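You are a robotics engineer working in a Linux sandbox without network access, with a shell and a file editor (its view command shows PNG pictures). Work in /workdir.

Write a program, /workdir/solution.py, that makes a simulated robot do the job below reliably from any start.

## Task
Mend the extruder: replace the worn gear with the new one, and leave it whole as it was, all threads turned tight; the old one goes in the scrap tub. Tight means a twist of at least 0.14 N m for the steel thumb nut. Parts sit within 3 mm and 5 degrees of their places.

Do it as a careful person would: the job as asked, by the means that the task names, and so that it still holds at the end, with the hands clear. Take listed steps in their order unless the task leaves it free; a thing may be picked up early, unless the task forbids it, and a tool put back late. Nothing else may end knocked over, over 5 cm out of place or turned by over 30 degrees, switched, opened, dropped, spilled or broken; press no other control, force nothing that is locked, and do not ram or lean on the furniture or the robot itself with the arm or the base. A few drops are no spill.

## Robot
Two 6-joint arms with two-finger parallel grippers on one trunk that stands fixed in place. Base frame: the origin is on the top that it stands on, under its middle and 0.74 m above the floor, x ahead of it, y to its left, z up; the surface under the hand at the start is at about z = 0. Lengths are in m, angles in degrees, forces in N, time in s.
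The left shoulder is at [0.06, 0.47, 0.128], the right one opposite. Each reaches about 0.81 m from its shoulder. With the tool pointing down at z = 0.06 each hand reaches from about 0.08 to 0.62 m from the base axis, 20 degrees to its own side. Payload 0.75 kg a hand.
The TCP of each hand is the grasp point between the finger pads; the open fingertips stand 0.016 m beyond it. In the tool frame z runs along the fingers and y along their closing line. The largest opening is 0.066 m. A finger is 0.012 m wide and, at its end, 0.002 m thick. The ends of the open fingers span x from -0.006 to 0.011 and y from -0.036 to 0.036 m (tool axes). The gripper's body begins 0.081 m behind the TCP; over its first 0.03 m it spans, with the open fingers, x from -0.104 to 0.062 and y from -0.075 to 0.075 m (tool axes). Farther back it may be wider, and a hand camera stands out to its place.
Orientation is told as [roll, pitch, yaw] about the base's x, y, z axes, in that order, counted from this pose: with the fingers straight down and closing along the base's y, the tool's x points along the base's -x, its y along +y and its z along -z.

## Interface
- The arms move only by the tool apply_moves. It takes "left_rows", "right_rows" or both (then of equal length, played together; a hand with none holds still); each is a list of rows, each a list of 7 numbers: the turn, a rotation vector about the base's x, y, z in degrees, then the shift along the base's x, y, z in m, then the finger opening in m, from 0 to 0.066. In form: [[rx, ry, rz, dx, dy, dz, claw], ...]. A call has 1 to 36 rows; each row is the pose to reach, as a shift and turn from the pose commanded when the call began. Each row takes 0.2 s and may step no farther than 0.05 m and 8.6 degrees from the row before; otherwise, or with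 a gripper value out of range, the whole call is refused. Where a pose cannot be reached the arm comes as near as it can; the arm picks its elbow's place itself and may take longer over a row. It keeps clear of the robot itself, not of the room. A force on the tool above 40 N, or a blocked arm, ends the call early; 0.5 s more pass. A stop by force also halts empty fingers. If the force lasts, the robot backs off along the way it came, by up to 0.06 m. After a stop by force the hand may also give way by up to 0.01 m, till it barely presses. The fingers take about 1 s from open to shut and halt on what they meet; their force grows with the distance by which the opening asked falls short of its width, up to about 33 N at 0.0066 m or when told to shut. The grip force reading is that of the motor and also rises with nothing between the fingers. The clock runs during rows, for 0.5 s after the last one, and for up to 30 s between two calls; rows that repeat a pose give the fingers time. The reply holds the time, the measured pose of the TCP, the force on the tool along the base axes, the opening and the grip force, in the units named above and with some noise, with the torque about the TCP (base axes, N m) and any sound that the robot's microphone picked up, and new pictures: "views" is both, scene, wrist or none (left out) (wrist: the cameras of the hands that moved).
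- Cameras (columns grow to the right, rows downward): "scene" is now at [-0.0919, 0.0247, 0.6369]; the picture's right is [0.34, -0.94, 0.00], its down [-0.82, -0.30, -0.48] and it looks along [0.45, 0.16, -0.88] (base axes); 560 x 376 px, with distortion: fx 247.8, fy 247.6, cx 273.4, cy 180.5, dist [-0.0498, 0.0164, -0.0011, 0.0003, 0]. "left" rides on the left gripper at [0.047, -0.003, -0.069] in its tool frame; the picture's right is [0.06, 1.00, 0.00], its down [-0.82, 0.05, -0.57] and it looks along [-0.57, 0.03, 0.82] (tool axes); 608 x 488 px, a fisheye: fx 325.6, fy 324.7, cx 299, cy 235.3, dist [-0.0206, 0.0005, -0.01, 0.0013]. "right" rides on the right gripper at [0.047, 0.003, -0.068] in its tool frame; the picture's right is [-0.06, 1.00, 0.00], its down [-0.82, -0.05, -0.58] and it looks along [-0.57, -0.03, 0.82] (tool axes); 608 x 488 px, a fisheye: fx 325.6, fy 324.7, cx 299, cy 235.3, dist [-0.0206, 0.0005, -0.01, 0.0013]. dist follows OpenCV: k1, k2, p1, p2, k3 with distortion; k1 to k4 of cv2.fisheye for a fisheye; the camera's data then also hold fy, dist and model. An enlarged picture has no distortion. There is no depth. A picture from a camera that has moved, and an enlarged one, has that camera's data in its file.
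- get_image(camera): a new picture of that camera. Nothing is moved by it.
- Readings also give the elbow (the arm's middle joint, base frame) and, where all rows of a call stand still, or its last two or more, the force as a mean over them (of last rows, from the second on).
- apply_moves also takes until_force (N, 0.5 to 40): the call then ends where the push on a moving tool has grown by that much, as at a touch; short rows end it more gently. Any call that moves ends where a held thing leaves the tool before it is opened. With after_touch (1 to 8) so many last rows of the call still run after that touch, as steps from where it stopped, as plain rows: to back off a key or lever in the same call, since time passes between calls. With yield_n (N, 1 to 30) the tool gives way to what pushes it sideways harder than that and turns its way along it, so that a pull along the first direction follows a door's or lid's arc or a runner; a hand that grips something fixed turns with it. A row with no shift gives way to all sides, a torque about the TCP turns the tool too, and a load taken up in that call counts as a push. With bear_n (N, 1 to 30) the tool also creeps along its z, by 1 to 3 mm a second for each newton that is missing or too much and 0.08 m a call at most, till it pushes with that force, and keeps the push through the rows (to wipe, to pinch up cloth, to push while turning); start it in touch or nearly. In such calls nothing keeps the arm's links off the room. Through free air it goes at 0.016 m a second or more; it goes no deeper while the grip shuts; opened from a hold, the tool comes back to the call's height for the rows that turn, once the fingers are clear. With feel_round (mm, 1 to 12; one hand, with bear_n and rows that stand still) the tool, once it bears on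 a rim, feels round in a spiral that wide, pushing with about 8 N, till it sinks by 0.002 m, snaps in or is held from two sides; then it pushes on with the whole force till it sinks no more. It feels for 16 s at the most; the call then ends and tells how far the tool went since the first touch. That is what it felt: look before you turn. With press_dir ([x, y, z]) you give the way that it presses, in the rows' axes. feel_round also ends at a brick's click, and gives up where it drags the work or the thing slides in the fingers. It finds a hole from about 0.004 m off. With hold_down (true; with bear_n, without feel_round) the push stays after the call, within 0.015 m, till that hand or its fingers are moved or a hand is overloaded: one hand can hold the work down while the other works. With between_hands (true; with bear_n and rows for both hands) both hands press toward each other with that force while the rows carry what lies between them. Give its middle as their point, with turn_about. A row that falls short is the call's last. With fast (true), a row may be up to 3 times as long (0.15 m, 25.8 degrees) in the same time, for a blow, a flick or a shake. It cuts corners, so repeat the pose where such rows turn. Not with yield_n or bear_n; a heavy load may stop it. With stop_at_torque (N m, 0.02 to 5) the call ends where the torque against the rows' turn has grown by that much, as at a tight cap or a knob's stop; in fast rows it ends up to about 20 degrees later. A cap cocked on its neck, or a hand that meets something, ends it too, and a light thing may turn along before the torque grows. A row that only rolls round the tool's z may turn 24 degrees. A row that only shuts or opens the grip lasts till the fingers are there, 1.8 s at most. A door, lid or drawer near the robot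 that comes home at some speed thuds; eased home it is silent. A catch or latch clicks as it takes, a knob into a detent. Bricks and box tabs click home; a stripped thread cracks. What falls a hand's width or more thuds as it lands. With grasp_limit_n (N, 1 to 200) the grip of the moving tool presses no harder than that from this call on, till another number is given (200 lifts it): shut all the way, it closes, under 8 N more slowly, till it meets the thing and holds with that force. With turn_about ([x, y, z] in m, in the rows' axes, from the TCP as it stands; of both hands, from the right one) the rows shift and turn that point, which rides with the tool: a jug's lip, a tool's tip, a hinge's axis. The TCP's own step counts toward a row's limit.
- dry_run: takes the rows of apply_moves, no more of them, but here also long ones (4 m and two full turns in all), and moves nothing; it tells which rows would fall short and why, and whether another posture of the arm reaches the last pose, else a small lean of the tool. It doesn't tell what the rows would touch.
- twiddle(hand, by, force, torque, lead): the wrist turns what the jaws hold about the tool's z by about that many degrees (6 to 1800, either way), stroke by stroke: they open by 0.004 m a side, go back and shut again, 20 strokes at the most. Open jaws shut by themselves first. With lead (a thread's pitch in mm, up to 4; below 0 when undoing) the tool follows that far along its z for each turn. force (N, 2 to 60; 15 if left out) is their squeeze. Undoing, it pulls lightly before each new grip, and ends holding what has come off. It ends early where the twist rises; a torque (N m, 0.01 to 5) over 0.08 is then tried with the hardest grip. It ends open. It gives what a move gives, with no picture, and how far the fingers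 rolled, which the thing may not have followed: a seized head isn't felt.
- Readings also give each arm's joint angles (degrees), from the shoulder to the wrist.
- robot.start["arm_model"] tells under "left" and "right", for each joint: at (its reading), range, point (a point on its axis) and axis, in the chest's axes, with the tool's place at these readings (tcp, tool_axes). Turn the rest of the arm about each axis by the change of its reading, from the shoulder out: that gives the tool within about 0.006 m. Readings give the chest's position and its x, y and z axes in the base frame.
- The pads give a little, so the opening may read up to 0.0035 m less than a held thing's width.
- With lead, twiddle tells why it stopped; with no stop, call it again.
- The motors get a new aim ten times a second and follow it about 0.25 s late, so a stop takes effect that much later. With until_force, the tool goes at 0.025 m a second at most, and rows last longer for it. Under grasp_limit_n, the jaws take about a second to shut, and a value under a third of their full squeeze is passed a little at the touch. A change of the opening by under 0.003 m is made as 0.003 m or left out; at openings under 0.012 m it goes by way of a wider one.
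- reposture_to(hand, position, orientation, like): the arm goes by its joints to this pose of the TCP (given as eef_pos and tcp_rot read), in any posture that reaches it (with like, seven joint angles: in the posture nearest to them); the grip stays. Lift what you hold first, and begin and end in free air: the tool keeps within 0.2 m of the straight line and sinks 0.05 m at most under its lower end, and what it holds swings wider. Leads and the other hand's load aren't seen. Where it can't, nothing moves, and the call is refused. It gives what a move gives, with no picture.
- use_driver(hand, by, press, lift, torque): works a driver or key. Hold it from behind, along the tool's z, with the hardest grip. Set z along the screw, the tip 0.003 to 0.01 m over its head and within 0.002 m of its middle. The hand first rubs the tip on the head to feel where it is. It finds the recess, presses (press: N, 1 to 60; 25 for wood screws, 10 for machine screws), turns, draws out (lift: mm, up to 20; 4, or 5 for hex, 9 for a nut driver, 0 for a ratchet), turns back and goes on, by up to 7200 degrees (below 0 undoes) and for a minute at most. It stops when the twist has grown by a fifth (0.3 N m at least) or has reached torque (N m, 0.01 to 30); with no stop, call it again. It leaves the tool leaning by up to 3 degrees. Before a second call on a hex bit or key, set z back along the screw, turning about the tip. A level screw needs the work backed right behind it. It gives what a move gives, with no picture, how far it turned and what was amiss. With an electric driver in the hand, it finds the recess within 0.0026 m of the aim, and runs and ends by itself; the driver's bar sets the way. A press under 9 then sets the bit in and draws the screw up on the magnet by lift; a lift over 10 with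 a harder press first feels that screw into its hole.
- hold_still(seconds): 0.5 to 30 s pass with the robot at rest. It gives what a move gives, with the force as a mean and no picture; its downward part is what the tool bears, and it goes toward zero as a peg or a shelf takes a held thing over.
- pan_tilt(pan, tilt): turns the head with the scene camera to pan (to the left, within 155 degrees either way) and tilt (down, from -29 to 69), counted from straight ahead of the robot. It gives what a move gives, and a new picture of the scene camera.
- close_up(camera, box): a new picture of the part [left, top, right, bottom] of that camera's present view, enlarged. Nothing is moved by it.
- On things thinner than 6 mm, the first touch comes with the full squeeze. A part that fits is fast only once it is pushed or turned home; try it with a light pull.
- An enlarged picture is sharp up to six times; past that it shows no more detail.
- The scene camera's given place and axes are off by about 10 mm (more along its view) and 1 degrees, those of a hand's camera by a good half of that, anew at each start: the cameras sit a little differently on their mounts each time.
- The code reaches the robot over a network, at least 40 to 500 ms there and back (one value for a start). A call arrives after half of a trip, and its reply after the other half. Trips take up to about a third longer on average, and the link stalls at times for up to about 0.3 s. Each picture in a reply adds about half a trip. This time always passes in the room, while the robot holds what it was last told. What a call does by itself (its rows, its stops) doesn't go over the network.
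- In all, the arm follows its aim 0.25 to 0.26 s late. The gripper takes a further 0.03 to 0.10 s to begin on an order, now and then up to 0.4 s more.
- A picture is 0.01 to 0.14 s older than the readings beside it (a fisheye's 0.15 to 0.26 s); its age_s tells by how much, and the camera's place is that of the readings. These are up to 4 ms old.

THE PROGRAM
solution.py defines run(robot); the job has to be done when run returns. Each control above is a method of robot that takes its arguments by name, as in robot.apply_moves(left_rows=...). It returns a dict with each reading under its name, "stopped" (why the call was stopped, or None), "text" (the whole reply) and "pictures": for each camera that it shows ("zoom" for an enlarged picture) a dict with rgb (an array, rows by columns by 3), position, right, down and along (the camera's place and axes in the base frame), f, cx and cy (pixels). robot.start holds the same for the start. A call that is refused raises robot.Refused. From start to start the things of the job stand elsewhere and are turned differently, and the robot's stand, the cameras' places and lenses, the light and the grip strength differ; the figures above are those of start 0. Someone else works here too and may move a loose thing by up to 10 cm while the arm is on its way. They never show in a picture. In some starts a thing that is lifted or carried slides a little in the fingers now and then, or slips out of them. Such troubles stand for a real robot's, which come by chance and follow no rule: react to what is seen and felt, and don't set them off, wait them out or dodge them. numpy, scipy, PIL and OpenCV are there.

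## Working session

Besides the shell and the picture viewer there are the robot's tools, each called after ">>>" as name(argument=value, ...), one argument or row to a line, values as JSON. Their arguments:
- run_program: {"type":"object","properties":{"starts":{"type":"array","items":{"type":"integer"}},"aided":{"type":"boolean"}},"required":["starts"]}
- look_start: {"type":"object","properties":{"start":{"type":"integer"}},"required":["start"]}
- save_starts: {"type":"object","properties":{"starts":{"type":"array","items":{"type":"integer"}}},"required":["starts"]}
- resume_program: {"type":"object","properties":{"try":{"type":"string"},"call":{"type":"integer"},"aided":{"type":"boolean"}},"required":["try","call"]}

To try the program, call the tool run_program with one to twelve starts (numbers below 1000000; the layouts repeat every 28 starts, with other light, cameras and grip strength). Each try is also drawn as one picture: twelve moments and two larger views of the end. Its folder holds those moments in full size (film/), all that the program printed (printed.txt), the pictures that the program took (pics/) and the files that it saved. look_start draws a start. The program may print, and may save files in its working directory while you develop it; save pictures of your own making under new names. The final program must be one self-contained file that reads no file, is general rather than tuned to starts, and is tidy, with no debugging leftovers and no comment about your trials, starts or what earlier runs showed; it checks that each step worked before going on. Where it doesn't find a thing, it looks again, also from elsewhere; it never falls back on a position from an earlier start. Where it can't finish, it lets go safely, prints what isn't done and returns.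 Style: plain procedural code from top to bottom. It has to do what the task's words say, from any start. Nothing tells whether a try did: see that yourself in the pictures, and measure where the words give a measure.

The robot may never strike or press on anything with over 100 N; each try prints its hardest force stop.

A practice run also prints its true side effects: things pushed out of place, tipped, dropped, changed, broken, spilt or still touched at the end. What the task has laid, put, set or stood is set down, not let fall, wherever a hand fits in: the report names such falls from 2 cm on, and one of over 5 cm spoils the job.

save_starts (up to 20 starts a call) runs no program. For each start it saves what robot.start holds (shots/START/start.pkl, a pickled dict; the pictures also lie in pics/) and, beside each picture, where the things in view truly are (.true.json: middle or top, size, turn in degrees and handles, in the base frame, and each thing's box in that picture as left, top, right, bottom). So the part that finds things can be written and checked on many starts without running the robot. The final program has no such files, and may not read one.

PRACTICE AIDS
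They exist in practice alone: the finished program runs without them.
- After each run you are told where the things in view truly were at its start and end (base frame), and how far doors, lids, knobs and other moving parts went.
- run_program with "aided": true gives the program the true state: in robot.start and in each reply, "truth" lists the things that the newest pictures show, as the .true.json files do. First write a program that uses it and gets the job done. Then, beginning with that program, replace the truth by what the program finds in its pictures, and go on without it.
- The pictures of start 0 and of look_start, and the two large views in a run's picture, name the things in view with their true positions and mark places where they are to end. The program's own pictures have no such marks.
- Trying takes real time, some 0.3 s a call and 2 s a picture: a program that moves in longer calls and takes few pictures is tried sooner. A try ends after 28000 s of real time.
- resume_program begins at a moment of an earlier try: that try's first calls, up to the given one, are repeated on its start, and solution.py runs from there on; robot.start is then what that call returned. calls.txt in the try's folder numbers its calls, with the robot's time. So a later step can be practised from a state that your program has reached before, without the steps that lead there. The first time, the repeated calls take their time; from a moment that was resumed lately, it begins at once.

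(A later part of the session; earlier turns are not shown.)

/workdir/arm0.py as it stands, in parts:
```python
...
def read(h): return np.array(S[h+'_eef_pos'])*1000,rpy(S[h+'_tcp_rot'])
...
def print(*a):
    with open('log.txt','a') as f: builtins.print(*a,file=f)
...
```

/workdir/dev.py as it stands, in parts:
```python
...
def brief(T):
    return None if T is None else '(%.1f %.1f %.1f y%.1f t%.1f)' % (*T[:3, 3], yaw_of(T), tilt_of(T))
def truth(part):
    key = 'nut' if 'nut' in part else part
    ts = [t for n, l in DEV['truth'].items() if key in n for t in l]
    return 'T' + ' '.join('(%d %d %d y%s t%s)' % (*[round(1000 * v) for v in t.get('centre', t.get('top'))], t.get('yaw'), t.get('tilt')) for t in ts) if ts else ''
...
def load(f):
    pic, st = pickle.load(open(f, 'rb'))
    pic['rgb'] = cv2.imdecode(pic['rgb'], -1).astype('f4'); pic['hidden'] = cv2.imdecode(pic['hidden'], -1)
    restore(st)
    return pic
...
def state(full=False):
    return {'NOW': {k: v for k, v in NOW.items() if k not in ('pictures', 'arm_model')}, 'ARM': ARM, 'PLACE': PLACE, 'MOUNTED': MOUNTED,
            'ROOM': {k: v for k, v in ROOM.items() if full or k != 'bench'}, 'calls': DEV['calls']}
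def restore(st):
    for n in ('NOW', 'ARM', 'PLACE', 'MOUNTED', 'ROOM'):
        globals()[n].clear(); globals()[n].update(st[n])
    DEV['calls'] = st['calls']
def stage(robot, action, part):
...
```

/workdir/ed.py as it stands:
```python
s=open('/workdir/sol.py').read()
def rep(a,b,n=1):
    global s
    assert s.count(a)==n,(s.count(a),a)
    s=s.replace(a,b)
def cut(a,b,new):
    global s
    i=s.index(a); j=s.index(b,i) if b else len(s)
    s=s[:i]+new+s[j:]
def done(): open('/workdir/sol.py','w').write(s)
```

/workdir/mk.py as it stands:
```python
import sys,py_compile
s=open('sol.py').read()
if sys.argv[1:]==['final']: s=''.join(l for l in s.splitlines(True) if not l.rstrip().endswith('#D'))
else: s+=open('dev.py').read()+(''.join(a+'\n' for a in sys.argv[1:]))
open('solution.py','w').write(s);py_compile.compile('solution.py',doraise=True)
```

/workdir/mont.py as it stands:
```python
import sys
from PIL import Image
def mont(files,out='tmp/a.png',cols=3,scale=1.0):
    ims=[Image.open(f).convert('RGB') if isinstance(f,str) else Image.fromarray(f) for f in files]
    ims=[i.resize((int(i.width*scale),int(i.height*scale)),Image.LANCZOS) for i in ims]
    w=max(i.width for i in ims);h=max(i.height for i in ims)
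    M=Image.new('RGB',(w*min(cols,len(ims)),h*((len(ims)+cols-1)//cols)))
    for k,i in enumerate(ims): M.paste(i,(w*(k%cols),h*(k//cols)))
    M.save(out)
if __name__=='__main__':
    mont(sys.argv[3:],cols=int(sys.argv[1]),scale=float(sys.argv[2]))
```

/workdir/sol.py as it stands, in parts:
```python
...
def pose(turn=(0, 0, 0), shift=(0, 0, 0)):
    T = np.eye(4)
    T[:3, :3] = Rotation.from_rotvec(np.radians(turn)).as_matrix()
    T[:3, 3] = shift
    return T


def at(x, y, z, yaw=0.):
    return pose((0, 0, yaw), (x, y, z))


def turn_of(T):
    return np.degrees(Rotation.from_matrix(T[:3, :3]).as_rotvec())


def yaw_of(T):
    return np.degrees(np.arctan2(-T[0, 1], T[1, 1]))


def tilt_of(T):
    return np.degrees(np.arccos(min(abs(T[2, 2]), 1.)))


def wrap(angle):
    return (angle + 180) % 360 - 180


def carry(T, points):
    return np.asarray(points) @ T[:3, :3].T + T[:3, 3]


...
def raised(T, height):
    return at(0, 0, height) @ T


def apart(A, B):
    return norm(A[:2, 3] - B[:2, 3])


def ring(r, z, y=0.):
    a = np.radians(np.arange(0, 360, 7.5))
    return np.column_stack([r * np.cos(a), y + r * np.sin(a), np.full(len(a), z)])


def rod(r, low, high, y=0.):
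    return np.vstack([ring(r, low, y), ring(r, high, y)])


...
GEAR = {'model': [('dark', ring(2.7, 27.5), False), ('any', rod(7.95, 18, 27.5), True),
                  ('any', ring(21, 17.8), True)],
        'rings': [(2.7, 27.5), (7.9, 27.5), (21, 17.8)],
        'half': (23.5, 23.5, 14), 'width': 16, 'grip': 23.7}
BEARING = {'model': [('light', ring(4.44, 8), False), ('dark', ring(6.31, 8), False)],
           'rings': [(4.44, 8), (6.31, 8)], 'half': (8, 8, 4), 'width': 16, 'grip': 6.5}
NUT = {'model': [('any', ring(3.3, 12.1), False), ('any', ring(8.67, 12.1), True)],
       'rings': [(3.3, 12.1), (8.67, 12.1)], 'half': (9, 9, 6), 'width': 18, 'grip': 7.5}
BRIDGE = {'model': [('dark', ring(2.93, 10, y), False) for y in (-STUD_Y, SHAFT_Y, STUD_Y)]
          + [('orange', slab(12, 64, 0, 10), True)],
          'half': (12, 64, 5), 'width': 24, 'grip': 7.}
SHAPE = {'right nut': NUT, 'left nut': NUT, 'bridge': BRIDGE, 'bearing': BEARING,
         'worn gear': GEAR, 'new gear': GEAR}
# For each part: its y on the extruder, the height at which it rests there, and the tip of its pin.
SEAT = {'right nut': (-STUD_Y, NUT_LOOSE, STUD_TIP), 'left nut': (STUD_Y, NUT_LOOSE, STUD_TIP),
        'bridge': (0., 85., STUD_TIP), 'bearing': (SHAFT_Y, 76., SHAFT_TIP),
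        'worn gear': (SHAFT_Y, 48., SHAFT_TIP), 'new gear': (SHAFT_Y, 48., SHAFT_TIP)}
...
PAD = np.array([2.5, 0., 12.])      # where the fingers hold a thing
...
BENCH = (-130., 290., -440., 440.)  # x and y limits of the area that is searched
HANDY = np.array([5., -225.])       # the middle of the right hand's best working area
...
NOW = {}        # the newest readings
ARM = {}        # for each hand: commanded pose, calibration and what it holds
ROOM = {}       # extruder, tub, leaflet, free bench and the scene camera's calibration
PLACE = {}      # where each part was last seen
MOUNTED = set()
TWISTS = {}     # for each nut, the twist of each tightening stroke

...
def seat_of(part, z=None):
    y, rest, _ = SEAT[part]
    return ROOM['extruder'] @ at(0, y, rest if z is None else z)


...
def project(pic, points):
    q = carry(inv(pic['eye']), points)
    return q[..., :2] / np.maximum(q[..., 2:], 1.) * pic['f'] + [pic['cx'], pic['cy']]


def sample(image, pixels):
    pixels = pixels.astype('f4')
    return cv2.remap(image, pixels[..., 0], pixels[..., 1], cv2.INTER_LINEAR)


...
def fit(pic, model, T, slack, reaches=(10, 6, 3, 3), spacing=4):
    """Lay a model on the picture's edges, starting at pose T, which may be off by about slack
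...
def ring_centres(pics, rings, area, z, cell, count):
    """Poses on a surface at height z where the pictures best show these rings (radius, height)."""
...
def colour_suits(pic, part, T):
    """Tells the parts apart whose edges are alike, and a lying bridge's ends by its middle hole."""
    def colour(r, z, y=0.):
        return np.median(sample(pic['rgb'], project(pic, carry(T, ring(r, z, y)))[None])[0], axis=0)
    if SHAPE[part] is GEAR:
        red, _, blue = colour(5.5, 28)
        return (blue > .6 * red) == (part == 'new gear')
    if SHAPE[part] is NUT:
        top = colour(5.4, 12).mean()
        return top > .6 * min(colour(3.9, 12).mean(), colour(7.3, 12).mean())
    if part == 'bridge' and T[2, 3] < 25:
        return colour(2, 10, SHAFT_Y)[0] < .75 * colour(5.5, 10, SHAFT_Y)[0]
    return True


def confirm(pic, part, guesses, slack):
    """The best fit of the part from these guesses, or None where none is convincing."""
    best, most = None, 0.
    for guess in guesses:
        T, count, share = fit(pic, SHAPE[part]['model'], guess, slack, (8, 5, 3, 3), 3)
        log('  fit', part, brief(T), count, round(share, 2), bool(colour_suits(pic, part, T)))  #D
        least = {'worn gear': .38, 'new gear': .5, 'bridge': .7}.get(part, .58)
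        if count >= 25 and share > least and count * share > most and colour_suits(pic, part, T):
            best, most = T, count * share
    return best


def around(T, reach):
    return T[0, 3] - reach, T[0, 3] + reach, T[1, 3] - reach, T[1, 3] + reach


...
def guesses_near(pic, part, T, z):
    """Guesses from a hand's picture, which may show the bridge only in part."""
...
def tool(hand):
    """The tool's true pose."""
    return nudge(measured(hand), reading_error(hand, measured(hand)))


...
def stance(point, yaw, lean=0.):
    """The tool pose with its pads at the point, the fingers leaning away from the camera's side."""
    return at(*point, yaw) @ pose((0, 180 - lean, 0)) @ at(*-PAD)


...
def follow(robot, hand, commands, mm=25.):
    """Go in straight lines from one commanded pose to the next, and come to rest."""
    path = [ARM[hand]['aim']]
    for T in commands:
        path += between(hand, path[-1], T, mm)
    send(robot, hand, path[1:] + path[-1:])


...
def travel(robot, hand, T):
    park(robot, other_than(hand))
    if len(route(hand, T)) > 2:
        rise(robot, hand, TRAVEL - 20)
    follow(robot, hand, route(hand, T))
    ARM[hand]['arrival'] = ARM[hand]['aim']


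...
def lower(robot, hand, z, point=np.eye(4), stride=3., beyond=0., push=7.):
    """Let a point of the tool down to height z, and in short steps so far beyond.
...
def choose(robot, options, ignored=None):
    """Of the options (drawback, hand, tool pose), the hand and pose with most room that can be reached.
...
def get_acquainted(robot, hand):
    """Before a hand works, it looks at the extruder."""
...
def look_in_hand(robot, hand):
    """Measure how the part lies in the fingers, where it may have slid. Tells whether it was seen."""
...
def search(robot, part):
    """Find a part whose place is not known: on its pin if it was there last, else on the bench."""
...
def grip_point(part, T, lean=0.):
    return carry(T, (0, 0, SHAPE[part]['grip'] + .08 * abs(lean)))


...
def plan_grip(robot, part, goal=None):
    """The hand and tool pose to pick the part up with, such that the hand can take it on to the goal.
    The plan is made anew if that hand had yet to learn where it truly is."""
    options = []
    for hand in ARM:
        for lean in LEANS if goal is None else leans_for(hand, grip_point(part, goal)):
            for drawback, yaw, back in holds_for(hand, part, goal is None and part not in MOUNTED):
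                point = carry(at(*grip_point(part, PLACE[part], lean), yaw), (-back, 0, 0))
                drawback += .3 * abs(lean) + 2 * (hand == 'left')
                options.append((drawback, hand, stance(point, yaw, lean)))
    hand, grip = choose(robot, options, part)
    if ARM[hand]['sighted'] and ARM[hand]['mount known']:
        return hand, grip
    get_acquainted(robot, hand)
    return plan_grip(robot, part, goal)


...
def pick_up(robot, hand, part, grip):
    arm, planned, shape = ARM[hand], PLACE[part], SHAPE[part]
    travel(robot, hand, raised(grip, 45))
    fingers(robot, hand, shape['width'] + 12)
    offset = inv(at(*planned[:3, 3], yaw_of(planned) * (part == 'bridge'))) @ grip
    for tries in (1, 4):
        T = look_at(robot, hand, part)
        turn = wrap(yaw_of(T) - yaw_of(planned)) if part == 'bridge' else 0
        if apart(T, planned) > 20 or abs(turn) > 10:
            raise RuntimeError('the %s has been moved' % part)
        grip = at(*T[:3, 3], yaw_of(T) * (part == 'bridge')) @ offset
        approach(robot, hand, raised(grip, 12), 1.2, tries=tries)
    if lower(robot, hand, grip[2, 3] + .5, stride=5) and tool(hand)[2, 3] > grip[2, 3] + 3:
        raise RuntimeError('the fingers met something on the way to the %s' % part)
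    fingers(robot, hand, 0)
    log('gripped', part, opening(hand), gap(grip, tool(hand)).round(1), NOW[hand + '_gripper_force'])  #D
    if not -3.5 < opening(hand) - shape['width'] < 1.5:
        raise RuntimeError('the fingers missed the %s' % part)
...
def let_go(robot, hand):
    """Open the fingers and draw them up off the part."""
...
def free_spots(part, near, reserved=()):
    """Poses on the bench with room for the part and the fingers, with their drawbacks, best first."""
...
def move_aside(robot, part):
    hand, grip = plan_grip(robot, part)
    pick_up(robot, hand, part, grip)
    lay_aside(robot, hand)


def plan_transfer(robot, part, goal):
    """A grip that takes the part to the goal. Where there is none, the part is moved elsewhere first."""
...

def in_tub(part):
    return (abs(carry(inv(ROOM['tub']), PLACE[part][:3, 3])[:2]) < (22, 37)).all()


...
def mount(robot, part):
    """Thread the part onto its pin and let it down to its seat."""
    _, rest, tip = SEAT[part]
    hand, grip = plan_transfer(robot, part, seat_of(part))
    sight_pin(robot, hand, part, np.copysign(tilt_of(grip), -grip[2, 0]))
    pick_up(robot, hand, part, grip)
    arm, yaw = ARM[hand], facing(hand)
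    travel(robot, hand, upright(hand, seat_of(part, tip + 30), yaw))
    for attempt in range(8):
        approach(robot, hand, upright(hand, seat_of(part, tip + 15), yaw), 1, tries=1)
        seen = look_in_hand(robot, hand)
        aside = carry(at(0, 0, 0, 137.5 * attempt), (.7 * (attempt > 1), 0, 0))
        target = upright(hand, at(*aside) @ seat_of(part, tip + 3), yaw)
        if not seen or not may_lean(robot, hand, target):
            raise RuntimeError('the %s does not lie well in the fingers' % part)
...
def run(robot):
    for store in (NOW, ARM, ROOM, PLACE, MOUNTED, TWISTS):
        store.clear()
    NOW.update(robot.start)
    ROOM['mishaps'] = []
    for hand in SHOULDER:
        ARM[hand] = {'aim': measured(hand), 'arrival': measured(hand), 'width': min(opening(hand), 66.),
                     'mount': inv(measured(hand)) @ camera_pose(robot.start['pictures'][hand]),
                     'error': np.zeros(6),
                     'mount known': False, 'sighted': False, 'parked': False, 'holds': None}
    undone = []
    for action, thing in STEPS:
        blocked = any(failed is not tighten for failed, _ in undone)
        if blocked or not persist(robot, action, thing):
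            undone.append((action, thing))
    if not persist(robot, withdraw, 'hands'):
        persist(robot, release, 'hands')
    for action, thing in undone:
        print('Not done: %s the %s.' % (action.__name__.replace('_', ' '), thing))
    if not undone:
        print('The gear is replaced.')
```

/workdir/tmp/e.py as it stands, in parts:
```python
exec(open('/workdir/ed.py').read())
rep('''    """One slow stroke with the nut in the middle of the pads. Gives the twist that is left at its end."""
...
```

```bash
cd /workdir && cat tmp/v.py; for n in 228 233 237 238 243 232; do echo $n $(ls runs/060_start$n | grep "^k.*pkl" | tr '\n' ' ' | sed 's/k00//g; s/.pkl//g'); done; grep -h "  fit\|search\|look" runs/060_start238/log.txt | tail -14 | cut -c1-150
```

```text
import sys
exec(open('/workdir/sol.py').read()+open('/workdir/dev.py').read())
DEV['stdout']=True; DEV['save']=False
228 06_scene 07_scene 08_scene 09_scene 10_scene 14_right 18_right 20_right 34_scene 35_scene 36_scene 37_scene 38_scene 42_right 44_right 58_scene 59_scene 60_scene 61_scene 62_scene 66_right 68_right
233 06_scene 07_scene 08_scene 09_scene 10_scene 14_right 18_right 20_right 34_scene 35_scene 36_scene 37_scene 38_scene 39_scene 40_scene 41_scene 42_scene 45_right 48_right 51_right 54_right 57_right 60_right 63_right 66_right 71_left 74_left 78_left 81_left 84_left 87_left 90_left 93_left
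237 06_scene 07_scene 08_scene 09_scene 10_scene 15_right 19_right 21_right 35_scene 36_scene 37_scene 38_scene 39_scene 43_right 45_right
238 06_scene 07_scene 08_scene 09_scene 10_scene 14_right 18_right 20_right 35_scene 36_scene 37_scene 38_scene 39_scene 40_scene 41_scene 42_scene 43_scene 46_right 50_right 53_right 56_right 60_right
243 06_scene 07_scene 08_scene 09_scene 10_scene 14_right 18_right 20_right 34_scene 35_scene 36_scene 37_scene 38_scene 42_right 44_right
232 06_scene 07_scene 08_scene 09_scene 10_scene 14_right 18_right 20_right 34_scene 35_scene 36_scene 37_scene 38_scene 42_right 44_right 58_scene 59_scene 60_scene 61_scene 62_scene 66_right
56 97   fit new gear (152.8 -224.6 -4.8 y0.1 t9.2) 68 0.39 True
56 97   fit new gear (153.2 -223.9 1.7 y-1.2 t4.4) 130 0.73 True
56 97   fit new gear (61.0 -198.6 -1.7 y0.2 t0.3) 20 0.12 True
56 97   fit new gear (127.3 -201.7 6.8 y-0.2 t1.6) 17 0.1 True
56 97   fit new gear (194.1 -163.7 -1.8 y-0.1 t0.6) 20 0.14 True
56 97 search seek_from_hands new gear (153.2 -223.9 1.7 y-1.2 t4.4) T(153 -221 15 y-89.0 t29)
60 108   fit new gear (153.8 -223.4 7.4 y-1.2 t4.5) 39 0.17 True
60 108   fit new gear (153.8 -223.4 7.4 y-1.2 t4.5) 39 0.17 True
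60 108   fit new gear (139.3 -225.5 -0.2 y-0.0 t0.1) 25 0.13 True
60 108   fit new gear (207.5 -236.6 3.8 y-0.1 t0.4) 36 0.13 False
60 108   fit new gear (150.0 -222.7 2.8 y-0.3 t0.3) 76 0.36 True
60 108   fit new gear (203.1 -239.0 -2.3 y-0.1 t0.2) 33 0.13 False
60 108   fit new gear (203.7 -281.7 4.9 y0.1 t0.1) 19 0.1 False
60 108 look new gear None T(153 -221 15 y-89.0 t29)
```

```bash
cd /workdir && cat > tmp/s1.py <<'E'
exec(open('/workdir/tmp/v.py').read())
from mont import mont
ims=[]
for n,f in ((237,'39_scene'),(237,'45_right'),(243,'38_scene'),(243,'42_right'),(233,'38_scene'),(233,'54_right'),(238,'39_scene'),(238,'60_right'),(237,'10_scene'),(237,'21_right'),(232,'38_scene'),(232,'44_right')):
    p=load('runs/060_start%d/k00%s.pkl'%(n,f)); ims.append(p['rgb'].astype('u1'))
mont([i for i in ims[0::2]]+[i for i in ims[1::2]],cols=6,scale=.45)
E
PYTHONPATH=. python3 tmp/s1.py
```

```text
Traceback (most recent call last):
  File "/workdir/tmp/s1.py", line 1, in <module>
    exec(open('/workdir/tmp/v.py').read())
    ~~~~^^^^^^^^^^^^^^^^^^^^^^^^^^^^^^^^^^
  File "<string>", line 2, in <module>
  File "<string>", line 8, in <module>
ModuleNotFoundError: No module named 'cv2'
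```

View /workdir/tmp/a.png

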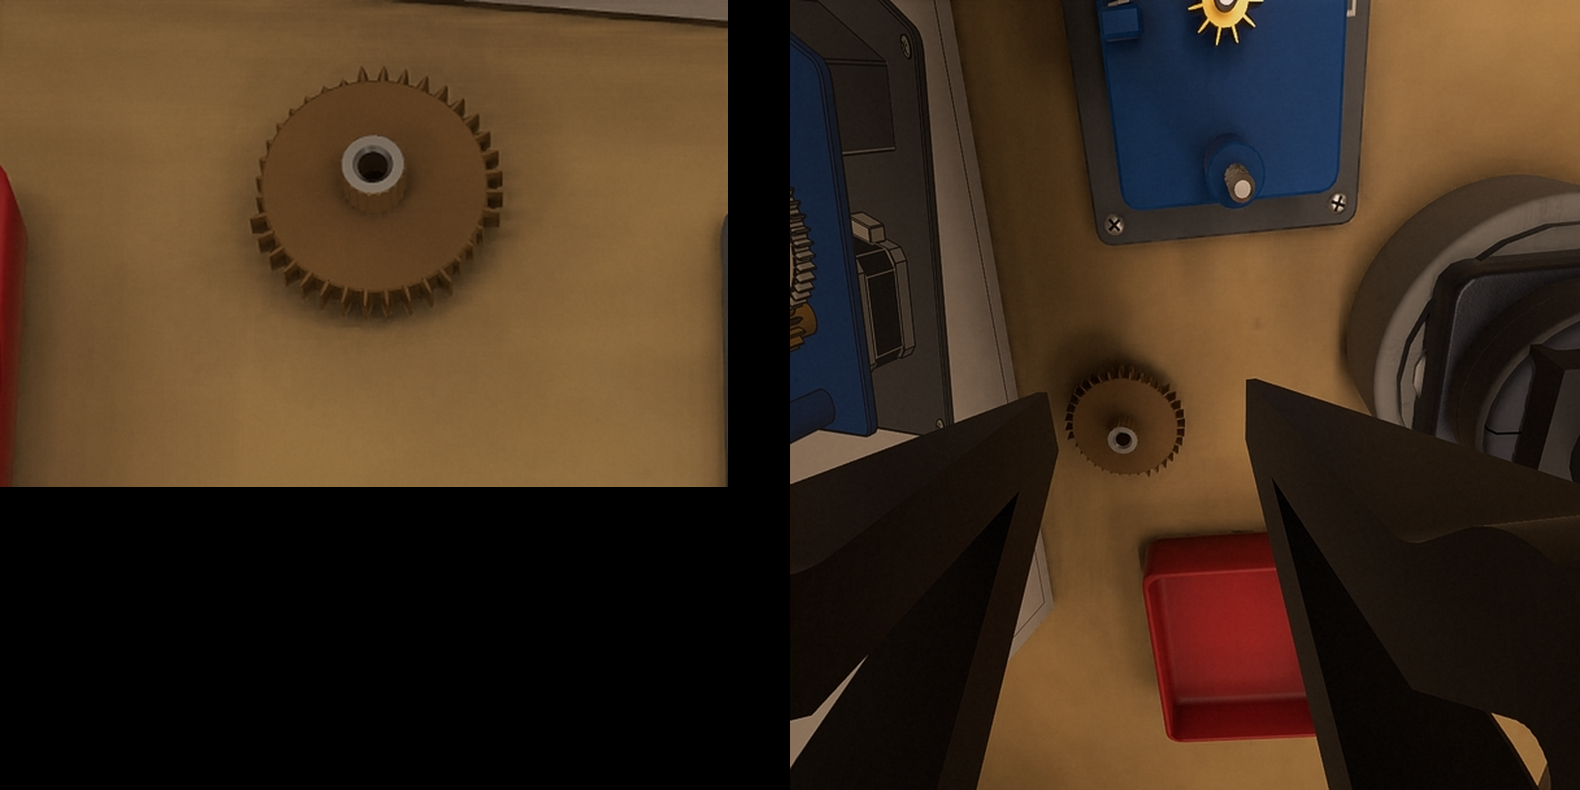

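```bash
cd /workdir && sed -i 's/^import sys$/import sys; sys.path.append("\/workdir")/' tmp/v.py && python3 tmp/s1.py
```

```text
(no output)
```

View /workdir/tmp/a.png

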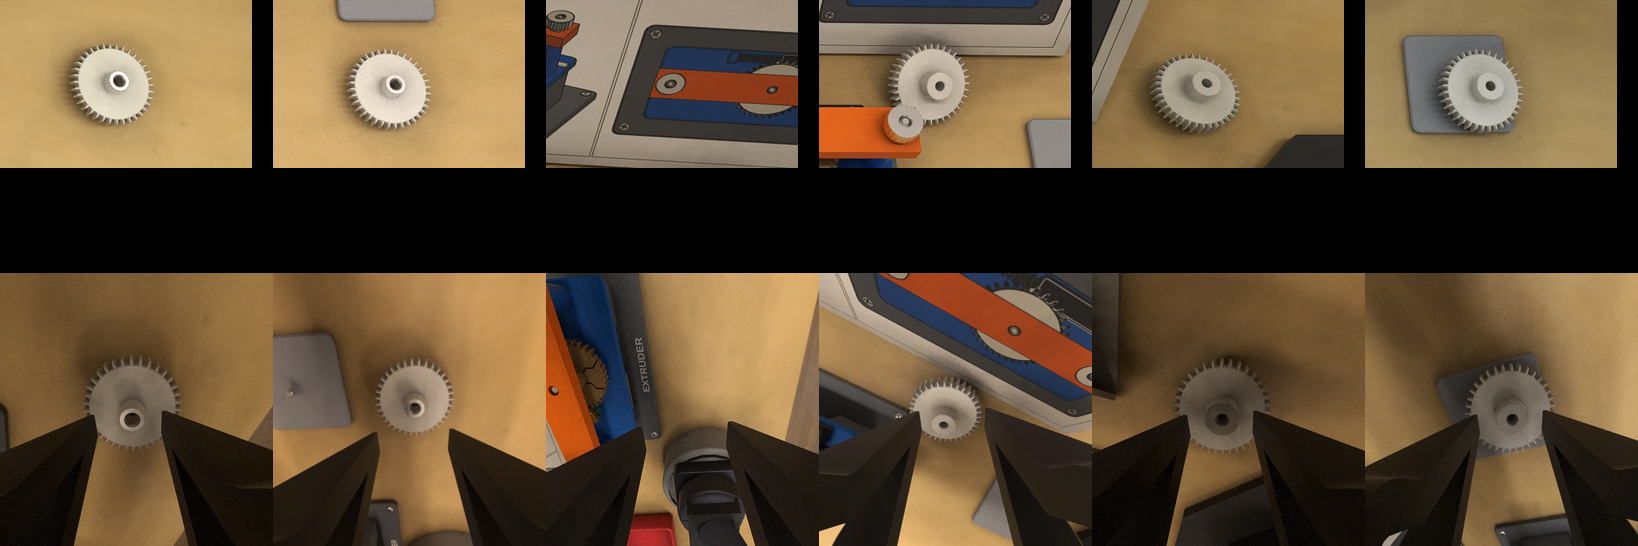

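```bash
cd /workdir && cat > tmp/s2.py <<'E'
exec(open('/workdir/tmp/v.py').read())
import glob,re,time
OV={'model': [('dark', ring(2.8, 27.2), False), ('any', rod(5.95, 18, 27.7), True), ('any', ring(21, 17.8), True)]}
def score(pic,guess):
    top=at(*carry(guess,(0,0,28)))
    out=[]
    for name,shape in (('up',GEAR),('ov',OV)):
        for k,turn in enumerate([(0,0,0),*ring(30,0)[::4]]):
            T,c,s=fit(pic,shape['model'],top@pose(turn)@at(0,0,-28),(6,4),(8,5,3,3),3)
            out.append((c*s,name,k,c,round(s,2),round(tilt_of(T)),T))
    return out
def show(tag,pic,g):
    t=time.time();o=score(pic,g)
    b=[max((x for x in o if x[1]==n and (x[2]==0)==lv),key=lambda x:x[0]) for n in('up','ov') for lv in(True,False)]
    print(tag,' | '.join('%s%s %3d %.2f t%2d'%(x[1],'*' if x is max(b,key=lambda x:x[0]) else ' ',x[0],x[4],x[5]) for x in b),'%.1fs'%(time.time()-t))
if __name__=='__main__':
  for n,f,tag in ((237,'39_scene','ov'),(237,'43_right','ov'),(237,'45_right','ov'),(243,'38_scene','ov'),(243,'42_right','ov'),(243,'44_right','ov'),(228,'62_scene','ov'),(228,'66_right','ov'),(232,'62_scene','ov'),(232,'66_right','ov'),(238,'39_scene','t29'),(238,'56_right','t29'),(238,'60_right','t29'),(237,'10_scene','up'),(237,'19_right','up'),(237,'21_right','up'),(232,'38_scene','t8'),(232,'44_right','t8'),(233,'10_scene','up'),(233,'18_right','up')):
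    p=load('runs/060_start%d/k00%s.pkl'%(n,f))
    e=p['eye'];c=e[:3,3]+e[:3,2]*(20-e[2,3])/e[2,2]
    g=ring_centres([p],GEAR['rings'],around(at(*c),70),0,.5,1)
    if g: show('%d %s %-3s'%(n,f,tag),p,g[0])
E
python3 tmp/s2.py; grep "  fit" runs/060_start233/log.txt | sed -n '7,14p' | cut -c1-100; python3 - <<'E'
import pickle,glob
s=pickle.load(open(sorted(glob.glob('/workdir/shots/*/start.pkl'))[0],'rb'))
print([j['range'] for j in s['arm_model']['right']['joints']] if 'joints' in s['arm_model']['right'] else s['arm_model']['right'])
E
```

```text
237 43_right ov  up  105 0.64 t 0 | up   19 0.30 t32 | ov* 160 0.81 t 0 | ov   24 0.33 t29 0.5s
237 45_right ov  up   70 0.51 t 0 | up   17 0.27 t27 | ov* 116 0.67 t 0 | ov   23 0.31 t27 0.5s
243 42_right ov  up  112 0.67 t 0 | up   19 0.31 t29 | ov* 171 0.86 t 1 | ov   26 0.36 t30 0.5s
243 44_right ov  up   78 0.53 t 0 | up   18 0.27 t23 | ov* 128 0.70 t 0 | ov   21 0.29 t22 0.8s
228 66_right ov  up  108 0.67 t 0 | up   15 0.27 t31 | ov* 162 0.85 t 1 | ov   20 0.31 t32 0.5s
232 62_scene ov  up   10 0.20 t 5 | up   12 0.23 t27 | ov    5 0.14 t 2 | ov*  14 0.25 t30 0.5s
232 66_right ov  up    4 0.20 t 3 | up    8 0.29 t31 | ov    3 0.18 t 3 | ov*  10 0.32 t30 0.7s
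238 56_right t29 up   16 0.36 t10 | up   15 0.34 t22 | ov*  19 0.40 t 9 | ov   17 0.41 t30 0.6s
238 60_right t29 up    5 0.17 t 4 | up* 141 0.84 t27 | ov    3 0.14 t 2 | ov   91 0.70 t28 0.8s
237 19_right up  up* 176 0.87 t 0 | up   60 0.51 t13 | ov  128 0.76 t 1 | ov   28 0.37 t23 0.6s
237 21_right up  up* 159 0.77 t 1 | up   30 0.35 t21 | ov   90 0.60 t 1 | ov   17 0.27 t29 0.6s
232 44_right t8  up* 154 0.79 t 8 | up   31 0.37 t25 | ov   91 0.63 t 8 | ov   17 0.28 t27 0.6s
233 18_right up  up* 187 0.82 t 1 | up   35 0.37 t28 | ov  113 0.65 t 1 | ov   22 0.30 t30 0.5s
41 63   fit new gear (243.5 -344.2 -0.4 y-0.1 t0.3) 57 0.22 True
42 63   fit new gear (109.9 -202.5 -0.2 y-0.0 t0.3) 37 0.14 True
45 73   fit new gear (187.9 -5.8 -0.6 y0.4 t2.7) 48 0.31 True
45 73   fit new gear (191.7 -7.0 2.1 y-0.7 t2.8) 46 0.29 True
45 73   fit new gear (200.2 20.4 0.6 y-0.0 t1.0) 35 0.26 False
45 73   fit new gear (175.0 -10.0 -4.0 y-0.3 t2.7) 51 0.32 True
45 73   fit new gear (-5.3 -15.2 0.5 y-0.2 t1.5) 30 0.18 True
48 76   fit new gear (38.7 -52.0 0.4 y0.2 t0.9) 12 0.07 True
{'at': [-45.75, -19.1, 0.0, 90.91, -0.16, 108.9, -45.71], 'range': [[-175.0, 175.0], [-104.0, 70.0], [0.0, 0.0], [2.0, 178.0], [-175.0, 175.0], [-105.0, 126.0], [-175.0, 175.0]], 'point': [[0.06, -0.47, -0.048], [0.06, -0.47, 0.0], [0.06, -0.47, 0.0], [0.0308, -0.44, 0.303], [0.1633, -0.5761, 0.3655], [0.2296, -0.6441, 0.3967], [0.2285, -0.6434, 0.2919]], 'axis': [[0.0, 0.0, 1.0], [0.7163, 0.6978, 0.0], [0.0, 0.0, 0.0], [0.7163, 0.6978, 0.0], [0.6629, -0.6805, 0.3122], [0.7169, 0.6971, -0.0026], [-0.0105, 0.0071, -0.9999]], 'slides': [False, False, False, False, False, False, False], 'tcp': [0.2276, -0.6427, 0.1969], 'tool_axes': [[-1.0, 0.0024, 0.0097], [0.0025, 1.0, 0.0071], [-0.0097, 0.0071, -0.9999]]}
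```

```bash
cd /workdir && cat > tmp/s3.py <<'E'
exec(open('/workdir/tmp/v.py').read())
sets={'gear':GEAR['rings'],'ov':[(2.8,27.2),(5.95,27.7),(21,17.8)],'all':[(2.7,27.5),(5.95,27.7),(7.9,27.5),(21,17.8)]}
for n,a,b,t in ((233,36,37,(114,-259)),(238,37,38,(153,-221)),(237,37,38,(-16,-225)),(232,60,61,(104,-115)),(243,36,37,(30,-202)),(237,8,9,(186,-373)),(233,8,9,(-6,-296))):
    pics=[load('runs/060_start%d/k%04d_scene.pkl'%(n,k)) for k in (a,b)]
    off=ROOM['extruder'][0,3]-95
    for name,r in sets.items():
        g=ring_centres(pics,r,BENCH,0,.8,12)
        print(n,name,' '.join(('*' if norm(T[:2,3]-t-np.array([off,0]))<22 else '')+'(%d %d)'%tuple(T[:2,3]) for T in g))
E
python3 tmp/s3.py; python3 - <<'E'
import sys; sys.path.append('/workdir')
exec(open('/workdir/tmp/v.py').read())
from mont import mont
mont([load('/workdir/runs/060_start233/k00%s.pkl'%f)['rgb'].astype('u1') for f in ('36_scene',)],out='/workdir/tmp/a.png',cols=1,scale=1.6)
E
```

```text
233 gear (108 -76) (186 -230) (180 -330) (250 -266) (245 -343) (108 -201) (244 -325) *(98 -256) (261 64) (102 -143) (183 -288) (36 -184)
233 ov (186 -229) (103 -143) (181 -330) (250 -268) (245 -343) (108 -77) (244 -325) *(98 -256) (255 -252) (110 -199) (222 -13) (160 -200)
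233 all (186 -229) (250 -267) (180 -330) (245 -343) (108 -77) (110 -199) (261 64) (103 -143) (244 -325) *(98 -256) (197 -342) (36 -184)
238 gear *(146 -226) (125 -80) (221 -194) (219 -293) (126 -202) (220 -251) (119 -146) (280 106) (260 -132) (192 -167) (93 -127) (242 -67)
238 ov *(147 -226) (221 -194) (219 -293) (119 -147) (125 -80) (220 -250) (245 25) (256 84) (239 -292) (190 -293) (260 -132) (126 -202)
238 all (221 -194) *(146 -226) (219 -293) (125 -80) (119 -146) (126 -202) (220 -250) (260 -132) (279 106) (94 -152) (237 -304) (256 84)
237 gear *(-17 -225) (124 -76) (211 -200) (213 -299) (275 -228) (125 -199) (270 8) (278 -304) (212 -256) (258 101) (118 -143) (237 79)
237 ov *(-16 -225) (210 -198) (119 -144) (212 -296) (276 -228) (124 -76) (277 -303) (226 20) (126 -199) (275 -287) (236 79) (212 -256)
237 all *(-17 -225) (211 -200) (212 -296) (276 -228) (124 -76) (125 -199) (278 -304) (119 -143) (258 101) (212 -256) (236 79) (231 -310)
232 gear (107 -88) (225 -12) (225 -112) (124 66) (126 -56) (225 -69) (119 -3) (91 -2) (256 -136) (242 -119) (54 -13) (248 212)
232 ov (107 -88) (225 -12) (225 -112) (120 -3) (125 66) (226 -69) (127 -56) (244 -105) (196 5) (247 212) (197 -121) (256 -137)
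232 all (225 -12) (225 -112) (107 -88) (124 65) (127 -56) (242 -119) (120 -3) (225 -69) (91 -1) (256 -137) (247 212) (242 -10)
243 gear *(40 -217) (135 22) (233 -180) (233 -280) (135 -100) (233 -237) (129 -48) (272 -117) (205 -156) (61 -104) (264 -172) (62 36)
243 ov *(40 -218) (233 -180) (234 -280) (130 -48) (136 23) (135 -100) (62 36) (252 -278) (234 -238) (61 -105) (205 -156) (273 -117)
243 all *(40 -217) (233 -180) (233 -280) (135 21) (135 -100) (130 -48) (272 -117) (62 36) (61 -105) (266 98) (233 -237) (250 -290)
237 gear *(185 -375) (124 -76) (211 -200) (213 -299) (275 -227) (125 -199) (270 8) (278 -304) (212 -256) (258 101) (118 -143) (270 14)
237 ov *(186 -375) (210 -198) (119 -144) (212 -296) (277 -228) (124 -76) (277 -303) (226 20) (126 -199) (275 -287) (236 79) (212 -256)
237 all *(185 -375) (211 -200) (212 -296) (276 -228) (124 -76) (125 -199) (278 -304) (119 -144) (258 101) (230 -309) (236 79) (93 -149)
233 gear *(-20 -296) (108 -76) (180 -330) (250 -267) (186 -231) (245 -343) (108 -201) (244 -325) (102 -143) (183 -288) (261 64) (36 -184)
233 ov *(-20 -296) (186 -229) (103 -143) (181 -330) (250 -268) (244 -343) (108 -77) (244 -325) (255 -252) (152 -328) (222 -13) (183 -287)
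233 all *(-20 -296) (186 -231) (250 -268) (180 -330) (245 -343) (108 -77) (103 -143) (261 64) (110 -199) (244 -325) (197 -342) (36 -184)
```

View /workdir/tmp/a.png

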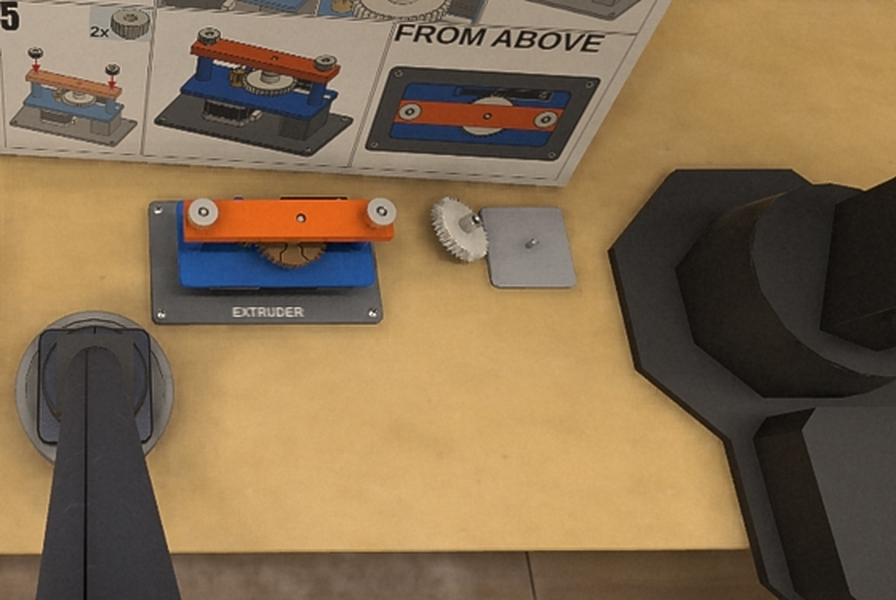

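```bash
cd /workdir && cp sol.py sol_058.py && python3 - <<'E'
exec(open('/workdir/ed.py').read())
rep("""        'rings': [(2.7, 27.5), (7.9, 27.5), (21, 17.8)],
        'half': (23.5, 23.5, 14), 'width': 16, 'grip': 23.7}
""","""        'rings': [(2.7, 27.5), (7.9, 27.5), (21, 17.8)],
        'half': (23.5, 23.5, 14), 'width': 16, 'grip': 23.7}
# Upside down, a gear shows its drive wheel in place of its hub, and is held across its teeth.
OVERTURNED_GEAR = {**GEAR, 'width': 47, 'grip': 14.,
                   'model': [('dark', ring(2.8, 27.2), False), ('any', rod(5.95, 18, 27.7), True),
                             ('any', ring(21, 17.8), True)]}
""")
rep("""SHAPE = {'right nut': NUT, 'left nut': NUT, 'bridge': BRIDGE, 'bearing': BEARING,
""","""PARTS = {'right nut': NUT, 'left nut': NUT, 'bridge': BRIDGE, 'bearing': BEARING,
""")
rep("""PLACE = {}      # where each part was last seen
""","""PLACE = {}      # where each part was last seen
SHAPE = {}      # what each part looks like, the way it lies
""")
rep("""    if SHAPE[part] is GEAR:
        red, _, blue = colour(5.5, 28)
""","""    if PARTS[part] is GEAR:
        red, _, blue = colour(14, 18)
""")
cut("def confirm(pic, part, guesses, slack):","def around(T, reach):",'''def postures(part, T, slack):
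    """The shapes, poses and slacks that a guess stands for. A gear on the bench may have fallen
    there, and then lies either way up, level or propped on its teeth."""
    if PARTS[part] is not GEAR or T[2, 3] > 20 or any(arm['holds'] == part for arm in ARM.values()):
        return [(SHAPE[part], T, slack)]
    top = at(*carry(T, (0, 0, 28)))
    tilts = [((0, 0, 0), slack)] + [(turn, (6, 4)) for turn in ring(30, 0)[::4]]
    return [(shape, top @ pose(turn) @ at(0, 0, -28), give)
            for shape in (GEAR, OVERTURNED_GEAR) for turn, give in tilts]


def confirm(pic, part, guesses, slack):
    """The best fit of the part from these guesses, or None where none is convincing.
    It notes which way up the part lies."""
    best, most = None, 0.
    for shape, start, give in [posture for guess in guesses for posture in postures(part, guess, slack)]:
        T, count, share = fit(pic, shape['model'], start, give, (8, 5, 3, 3), 3)
        if share > .35: log('  fit', part, shape is OVERTURNED_GEAR, brief(T), count, round(share, 2), bool(colour_suits(pic, part, T)))  #D
        least = {'worn gear': .38, 'new gear': .5, 'bridge': .7}.get(part, .58)
        if shape is OVERTURNED_GEAR or give is not slack:
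            least = .55
        if count >= 25 and share > least and count * share > most and colour_suits(pic, part, T):
            best, most, SHAPE[part] = T, count * share, shape
    return best


''')
rep("""    for store in (NOW, ARM, ROOM, PLACE, MOUNTED, TWISTS):
        store.clear()
""","""    for store in (NOW, ARM, ROOM, PLACE, MOUNTED, TWISTS):
        store.clear()
    SHAPE.update(PARTS)
""")
done()
E
grep -n "def confirm" -B14 -A20 sol.py | head -5; grep -c "def around" sol.py
sed -i "s/^    DEV\['calls'\] = st\['calls'\]/    DEV['calls'] = st['calls']; SHAPE.update(PARTS); SHAPE.update({p: OVERTURNED_GEAR for p in st.get('over', [])})/; s/'calls': DEV\['calls'\]}/'calls': DEV['calls'], 'over': [p for p in SHAPE if SHAPE[p] is OVERTURNED_GEAR]}/" dev.py
cat > tmp/s4.py <<'E'
exec(open('/workdir/tmp/v.py').read())
import glob,time
real_log=log
log=lambda *a:None
for n,lo in ((233,44),(238,44),(232,65),(240,215)):
  for f in sorted(glob.glob('runs/060_start%d/k*_[rl]*t.pkl'%n)):
    if int(f.split('/k')[1][:4])<lo: continue
    pic=load(f);hand=f.split('_')[-1][:-4];PLACE.pop('new gear',None);t=time.time()
    T=confirm(pic,'new gear',guesses_near(pic,'new gear',tool(hand),0),(3,5))
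    if T is not None or n==233: print(n,f[-15:],tool(hand)[:2,3].round(),brief(T),SHAPE['new gear'] is GEAR,'%.1f'%(time.time()-t))
E
python3 tmp/s4.py
```

```text
369-    return True
370-
371-
372-def postures(part, T, slack):
373-    """The shapes, poses and slacks that a guess stands for. A gear on the bench may have fallen
1
233 k0045_right.pkl [ 89. -40.] None True 2.6
233 k0048_right.pkl [  6. -40.] None True 2.8
233 k0051_right.pkl [  91. -118.] None True 2.5
233 k0054_right.pkl [   3. -120.] None True 2.2
233 k0057_right.pkl [  91. -199.] None True 2.4
233 k0060_right.pkl [   3. -201.] None True 1.2
233 k0063_right.pkl [  91. -278.] (95.5 -250.5 3.2 y-1.5 t31.2) False 2.5
233 k0066_right.pkl [   3. -281.] (98.6 -251.5 3.3 y-2.4 t31.1) False 3.5
233 /k0071_left.pkl [ 81. -79.] None True 0.9
233 /k0074_left.pkl [90. 37.] None True 3.2
233 /k0078_left.pkl [ 90. 118.] None True 3.2
233 /k0081_left.pkl [  1. 120.] None True 2.8
233 /k0084_left.pkl [ 89. 197.] None True 2.8
233 /k0087_left.pkl [  1. 201.] None True 3.2
233 /k0090_left.pkl [ 90. 278.] None True 2.0
233 /k0093_left.pkl [  1. 282.] None True 2.1
238 k0056_right.pkl [  90. -198.] (159.7 -222.3 3.1 y-1.7 t28.7) True 2.7
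238 k0060_right.pkl [ 146. -229.] (153.4 -220.3 7.2 y3.3 t27.4) True 2.8
232 k0066_right.pkl [107. -91.] (106.4 -109.0 -1.8 y-0.4 t1.2) False 3.3
```

```bash
cd /workdir && cat > tmp/s5.py <<'E'
exec(open('/workdir/tmp/v.py').read())
import glob,time,re,os,sys
log=lambda *a:None
n=0;R={'worn gear':[],'new gear':[]};old={'worn gear':[],'new gear':[]}
for d in sorted(glob.glob('runs/05[%s]_start*'%sys.argv[1])):
  for l in open(d+'/log.txt'):
    m=re.match(r'(\d+) \d+ (look|in hand|search \w+) (\w+ gear) (?:\[.*\] )?\(([-\d.]+) ([-\d.]+) ([-\d.]+) y\S+ t([\d.]+)\)',l)
    if not m: continue
    fs=glob.glob(d+'/k%04d_*.pkl'%int(m[1]))
    if not fs: continue
    pic=load(fs[0]);part=m[3];g=at(*map(float,m.group(4,5,6)))
    if m[2]=='in hand':
        h=fs[0].split('_')[-1][:-4]; g=pose(turn_of(tool(h)@ARM[h]['grip']),g[:3,3])
    T=confirm(pic,part,[g],(3,3) if m[2]=='in hand' else (1,5));n+=1
    if T is None or SHAPE[part] is not GEAR or abs(tilt_of(T)-float(m[7]))>5: print(fs[0],m[2],part,brief(g),brief(T),SHAPE[part] is GEAR)
    T=g if T is None else T
    for r,z,D in ((14,18,R),(5.5,28,old)):
        c=np.median(sample(pic['rgb'], project(pic, carry(T, ring(r, z)))[None])[0], axis=0)
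        D[part].append((round(float(c[2]/c[0]),2),m[2]))
print(n)
for D in (R,old): print(sorted(D['worn gear'])[-6:],sorted(D['new gear'])[:6])
E
(python3 tmp/s5.py 45 > tmp/o1 &) ; python3 tmp/s5.py 16 > tmp/o2; sleep 20; cat tmp/o1 tmp/o2
```

```text
runs/054_start195/k0300_right.pkl in hand worn gear (89.9 140.5 59.4 y-0.3 t0.8) None True
runs/054_start203/k0304_left.pkl in hand worn gear (94.6 261.2 60.2 y-0.4 t0.4) None True
runs/054_start203/k0442_right.pkl in hand new gear (42.1 -265.8 62.9 y10.3 t0.3) None True
runs/054_start206/k0308_left.pkl look worn gear (97.7 -104.9 48.2 y-0.0 t0.0) None True
258
[(0.5, 'look'), (0.5, 'look'), (0.52, 'look'), (0.52, 'look'), (0.54, 'look'), (0.55, 'look')] [(0.66, 'in hand'), (0.69, 'in hand'), (0.69, 'in hand'), (0.69, 'in hand'), (0.71, 'in hand'), (0.71, 'in hand')]
[(0.55, 'look'), (0.56, 'look'), (0.57, 'in hand'), (0.57, 'in hand'), (0.57, 'look'), (0.58, 'in hand')] [(0.71, 'in hand'), (0.72, 'look'), (0.72, 'look'), (0.73, 'in hand'), (0.74, 'look'), (0.75, 'in hand')]
runs/051_start182/k0290_left.pkl look worn gear (92.3 -130.8 50.1 y-0.0 t0.0) None True
runs/056_start220/k0295_right.pkl look worn gear (89.1 -139.7 48.7 y-0.0 t0.0) None True
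runs/056_start220/k0297_right.pkl look worn gear (89.0 -139.9 48.7 y-0.0 t0.0) None True
240
[(0.51, 'look'), (0.52, 'look'), (0.53, 'look'), (0.53, 'look'), (0.54, 'look'), (0.56, 'look')] [(0.69, 'in hand'), (0.71, 'in hand'), (0.71, 'in hand'), (0.71, 'in hand'), (0.72, 'in hand'), (0.72, 'in hand')]
[(0.55, 'look'), (0.55, 'look'), (0.56, 'in hand'), (0.56, 'look'), (0.57, 'look'), (0.59, 'in hand')] [(0.7, 'in hand'), (0.73, 'in hand'), (0.73, 'look'), (0.75, 'in hand'), (0.75, 'look'), (0.75, 'search seek_from_head')]
```

```bash
cd /workdir && cat > tmp/s6.py <<'E'
exec(open('/workdir/tmp/v.py').read())
for f,part in (('054_start195/k0300_right','worn gear'),('054_start203/k0304_left','worn gear'),('054_start203/k0442_right','new gear')):
    pic=load('runs/%s.pkl'%f);h=f.split('_')[-1]
    globals()['hand_picture']=lambda r,h:pic
    print(f,look_in_hand(None,h))
E
python3 tmp/s6.py | cut -c1-130 | grep -v "  fit"; grep -h "^300 .*in hand" runs/054_start195/log.txt; grep -h "^304 .*in hand\|^442 .*in hand" runs/054_start203/log.txt
```

```text
in hand worn gear [ 5.49 -0.25 -2.47  0.22  2.6   1.03] (89.9 140.5 59.4 y-2.7 t4.7) 
054_start195/k0300_right True
in hand worn gear [-5.83 -0.6   0.17  0.52 -2.19 -4.79] (94.6 261.2 60.2 y-0.2 t5.5) 
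054_start203/k0304_left True
in hand new gear [37.86 -0.53  1.59 -0.1  13.72  2.69] (42.1 -265.8 62.9 y15.0 t37.9) 
054_start203/k0442_right True
300 464 in hand worn gear [ 5.49 -0.25 -2.47  0.22  2.6   1.03] (89.9 140.5 59.4 y-2.7 t4.7) T(94 149 74 y-90.0 t4)
304 441 in hand worn gear [-5.83 -0.6   0.17  0.52 -2.19 -4.79] (94.6 261.2 60.2 y-0.2 t5.5) T(100 248 73 y-90.0 t4)
442 552 in hand new gear [37.86 -0.53  1.59 -0.1  13.72  2.69] (42.1 -265.8 62.9 y15.0 t37.9) T(45 -290 75 y139.0 t38)
```

```bash
cd /workdir && python3 - <<'E'
exec(open('/workdir/ed.py').read())
rep("""                drawback += .3 * abs(lean) + 2 * (hand == 'left')
                options.append((drawback, hand, stance(point, yaw, lean)))
""","""                T = stance(point, yaw, lean)
                slant, skew = abs(PLACE[part][:3, 2] @ T[:3, :2])
                drawback += 17 * slant + 100 * max(skew - .1, 0) + 2 * (hand == 'left')
                options.append((drawback, hand, T))
""")
rep("""        turn = wrap(yaw_of(T) - yaw_of(planned)) if part == 'bridge' else 0
        if apart(T, planned) > 20 or abs(turn) > 10:
""","""        axis = 1 if part == 'bridge' else 2
        if apart(T, planned) > 20 or norm((T - planned)[:3, axis]) > .18 or SHAPE[part] is not shape:
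""")
rep("""def in_tub(part):
""",'''def turn_over(robot, part):
    """Grip an overturned gear from one side and swing the hand over to the other side, so that the
    gear stands on edge. Then draw it back until it tips onto its drive wheel."""
    yaws, centre = range(0, 360, 15), grip_point(part, PLACE[part])
    hand, grip = choose(robot, [(0, hand, stance(centre, yaw, -45)) for hand in ARM for yaw in yaws], part)
    get_acquainted(robot, hand)
    pick_up(robot, hand, part, grip)
    _, T = choose(robot, [(drawback, hand, spot @ at(0, 0, 24, yaw) @ stance((20, 0, 0), 0, 55))
                          for drawback, spot in free_spots(part, HANDY)[:40] for yaw in yaws])
    travel(robot, hand, raised(T, 40))
    lower(robot, hand, 24, at(*PAD), 4, 12)
    log('on edge', brief(tool(hand) @ at(*PAD)), truth(part))  #D
    follow(robot, hand, [at(*carry(at(0, 0, 0, yaw_of(T)), (-15, 0, 0))) @ ARM[hand]['aim']], 4)
    log('drawn', brief(tool(hand) @ at(*PAD)), truth(part))  #D
    let_go(robot, hand)
    del PLACE[part]
    search(robot, part)


def set_right(robot, part):
    """Stand a fallen gear level and the right way up."""
    for _ in range(5):
        if tilt_of(PLACE[part]) > 15:
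            move_aside(robot, part)
        elif SHAPE[part] is GEAR:
            return
        else:
            try:
                turn_over(robot, part)
            except LookupError:
                move_aside(robot, part)
    raise RuntimeError('the %s does not stand upright' % part)


def in_tub(part):
''')
rep("""    _, rest, tip = SEAT[part]
    hand, grip = plan_transfer(robot, part, seat_of(part))
""","""    _, rest, tip = SEAT[part]
    if PARTS[part] is GEAR:
        set_right(robot, part)
    hand, grip = plan_transfer(robot, part, seat_of(part))
""")
done()
E
ls runs/060_start237/s*.pkl runs/060_start243/s*.pkl runs/060_start233/s*.pkl runs/060_start238/s*.pkl runs/060_start232/s*.pkl
python3 mk.py 'def main(robot):
    import glob
    restore(pickle.load(open("/workdir/runs/060_start237/s0036.pkl","rb"))); NOW.update(robot.start)
    persist(robot, set_right, "new gear"); log("FINAL", truth("new gear"))
'
```

```text
runs/060_start232/s0000.pkl
runs/060_start232/s0010.pkl
runs/060_start232/s0035.pkl
runs/060_start232/s0059.pkl
runs/060_start232/s0066.pkl
runs/060_start233/s0000.pkl
runs/060_start233/s0010.pkl
runs/060_start233/s0035.pkl
runs/060_start233/s0093.pkl
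runs/060_start237/s0000.pkl
runs/060_start237/s0010.pkl
runs/060_start237/s0036.pkl
runs/060_start237/s0051.pkl
runs/060_start238/s0000.pkl
runs/060_start238/s0010.pkl
runs/060_start238/s0036.pkl
runs/060_start238/s0060.pkl
runs/060_start243/s0000.pkl
runs/060_start243/s0010.pkl
runs/060_start243/s0035.pkl
runs/060_start243/s0050.pkl
```

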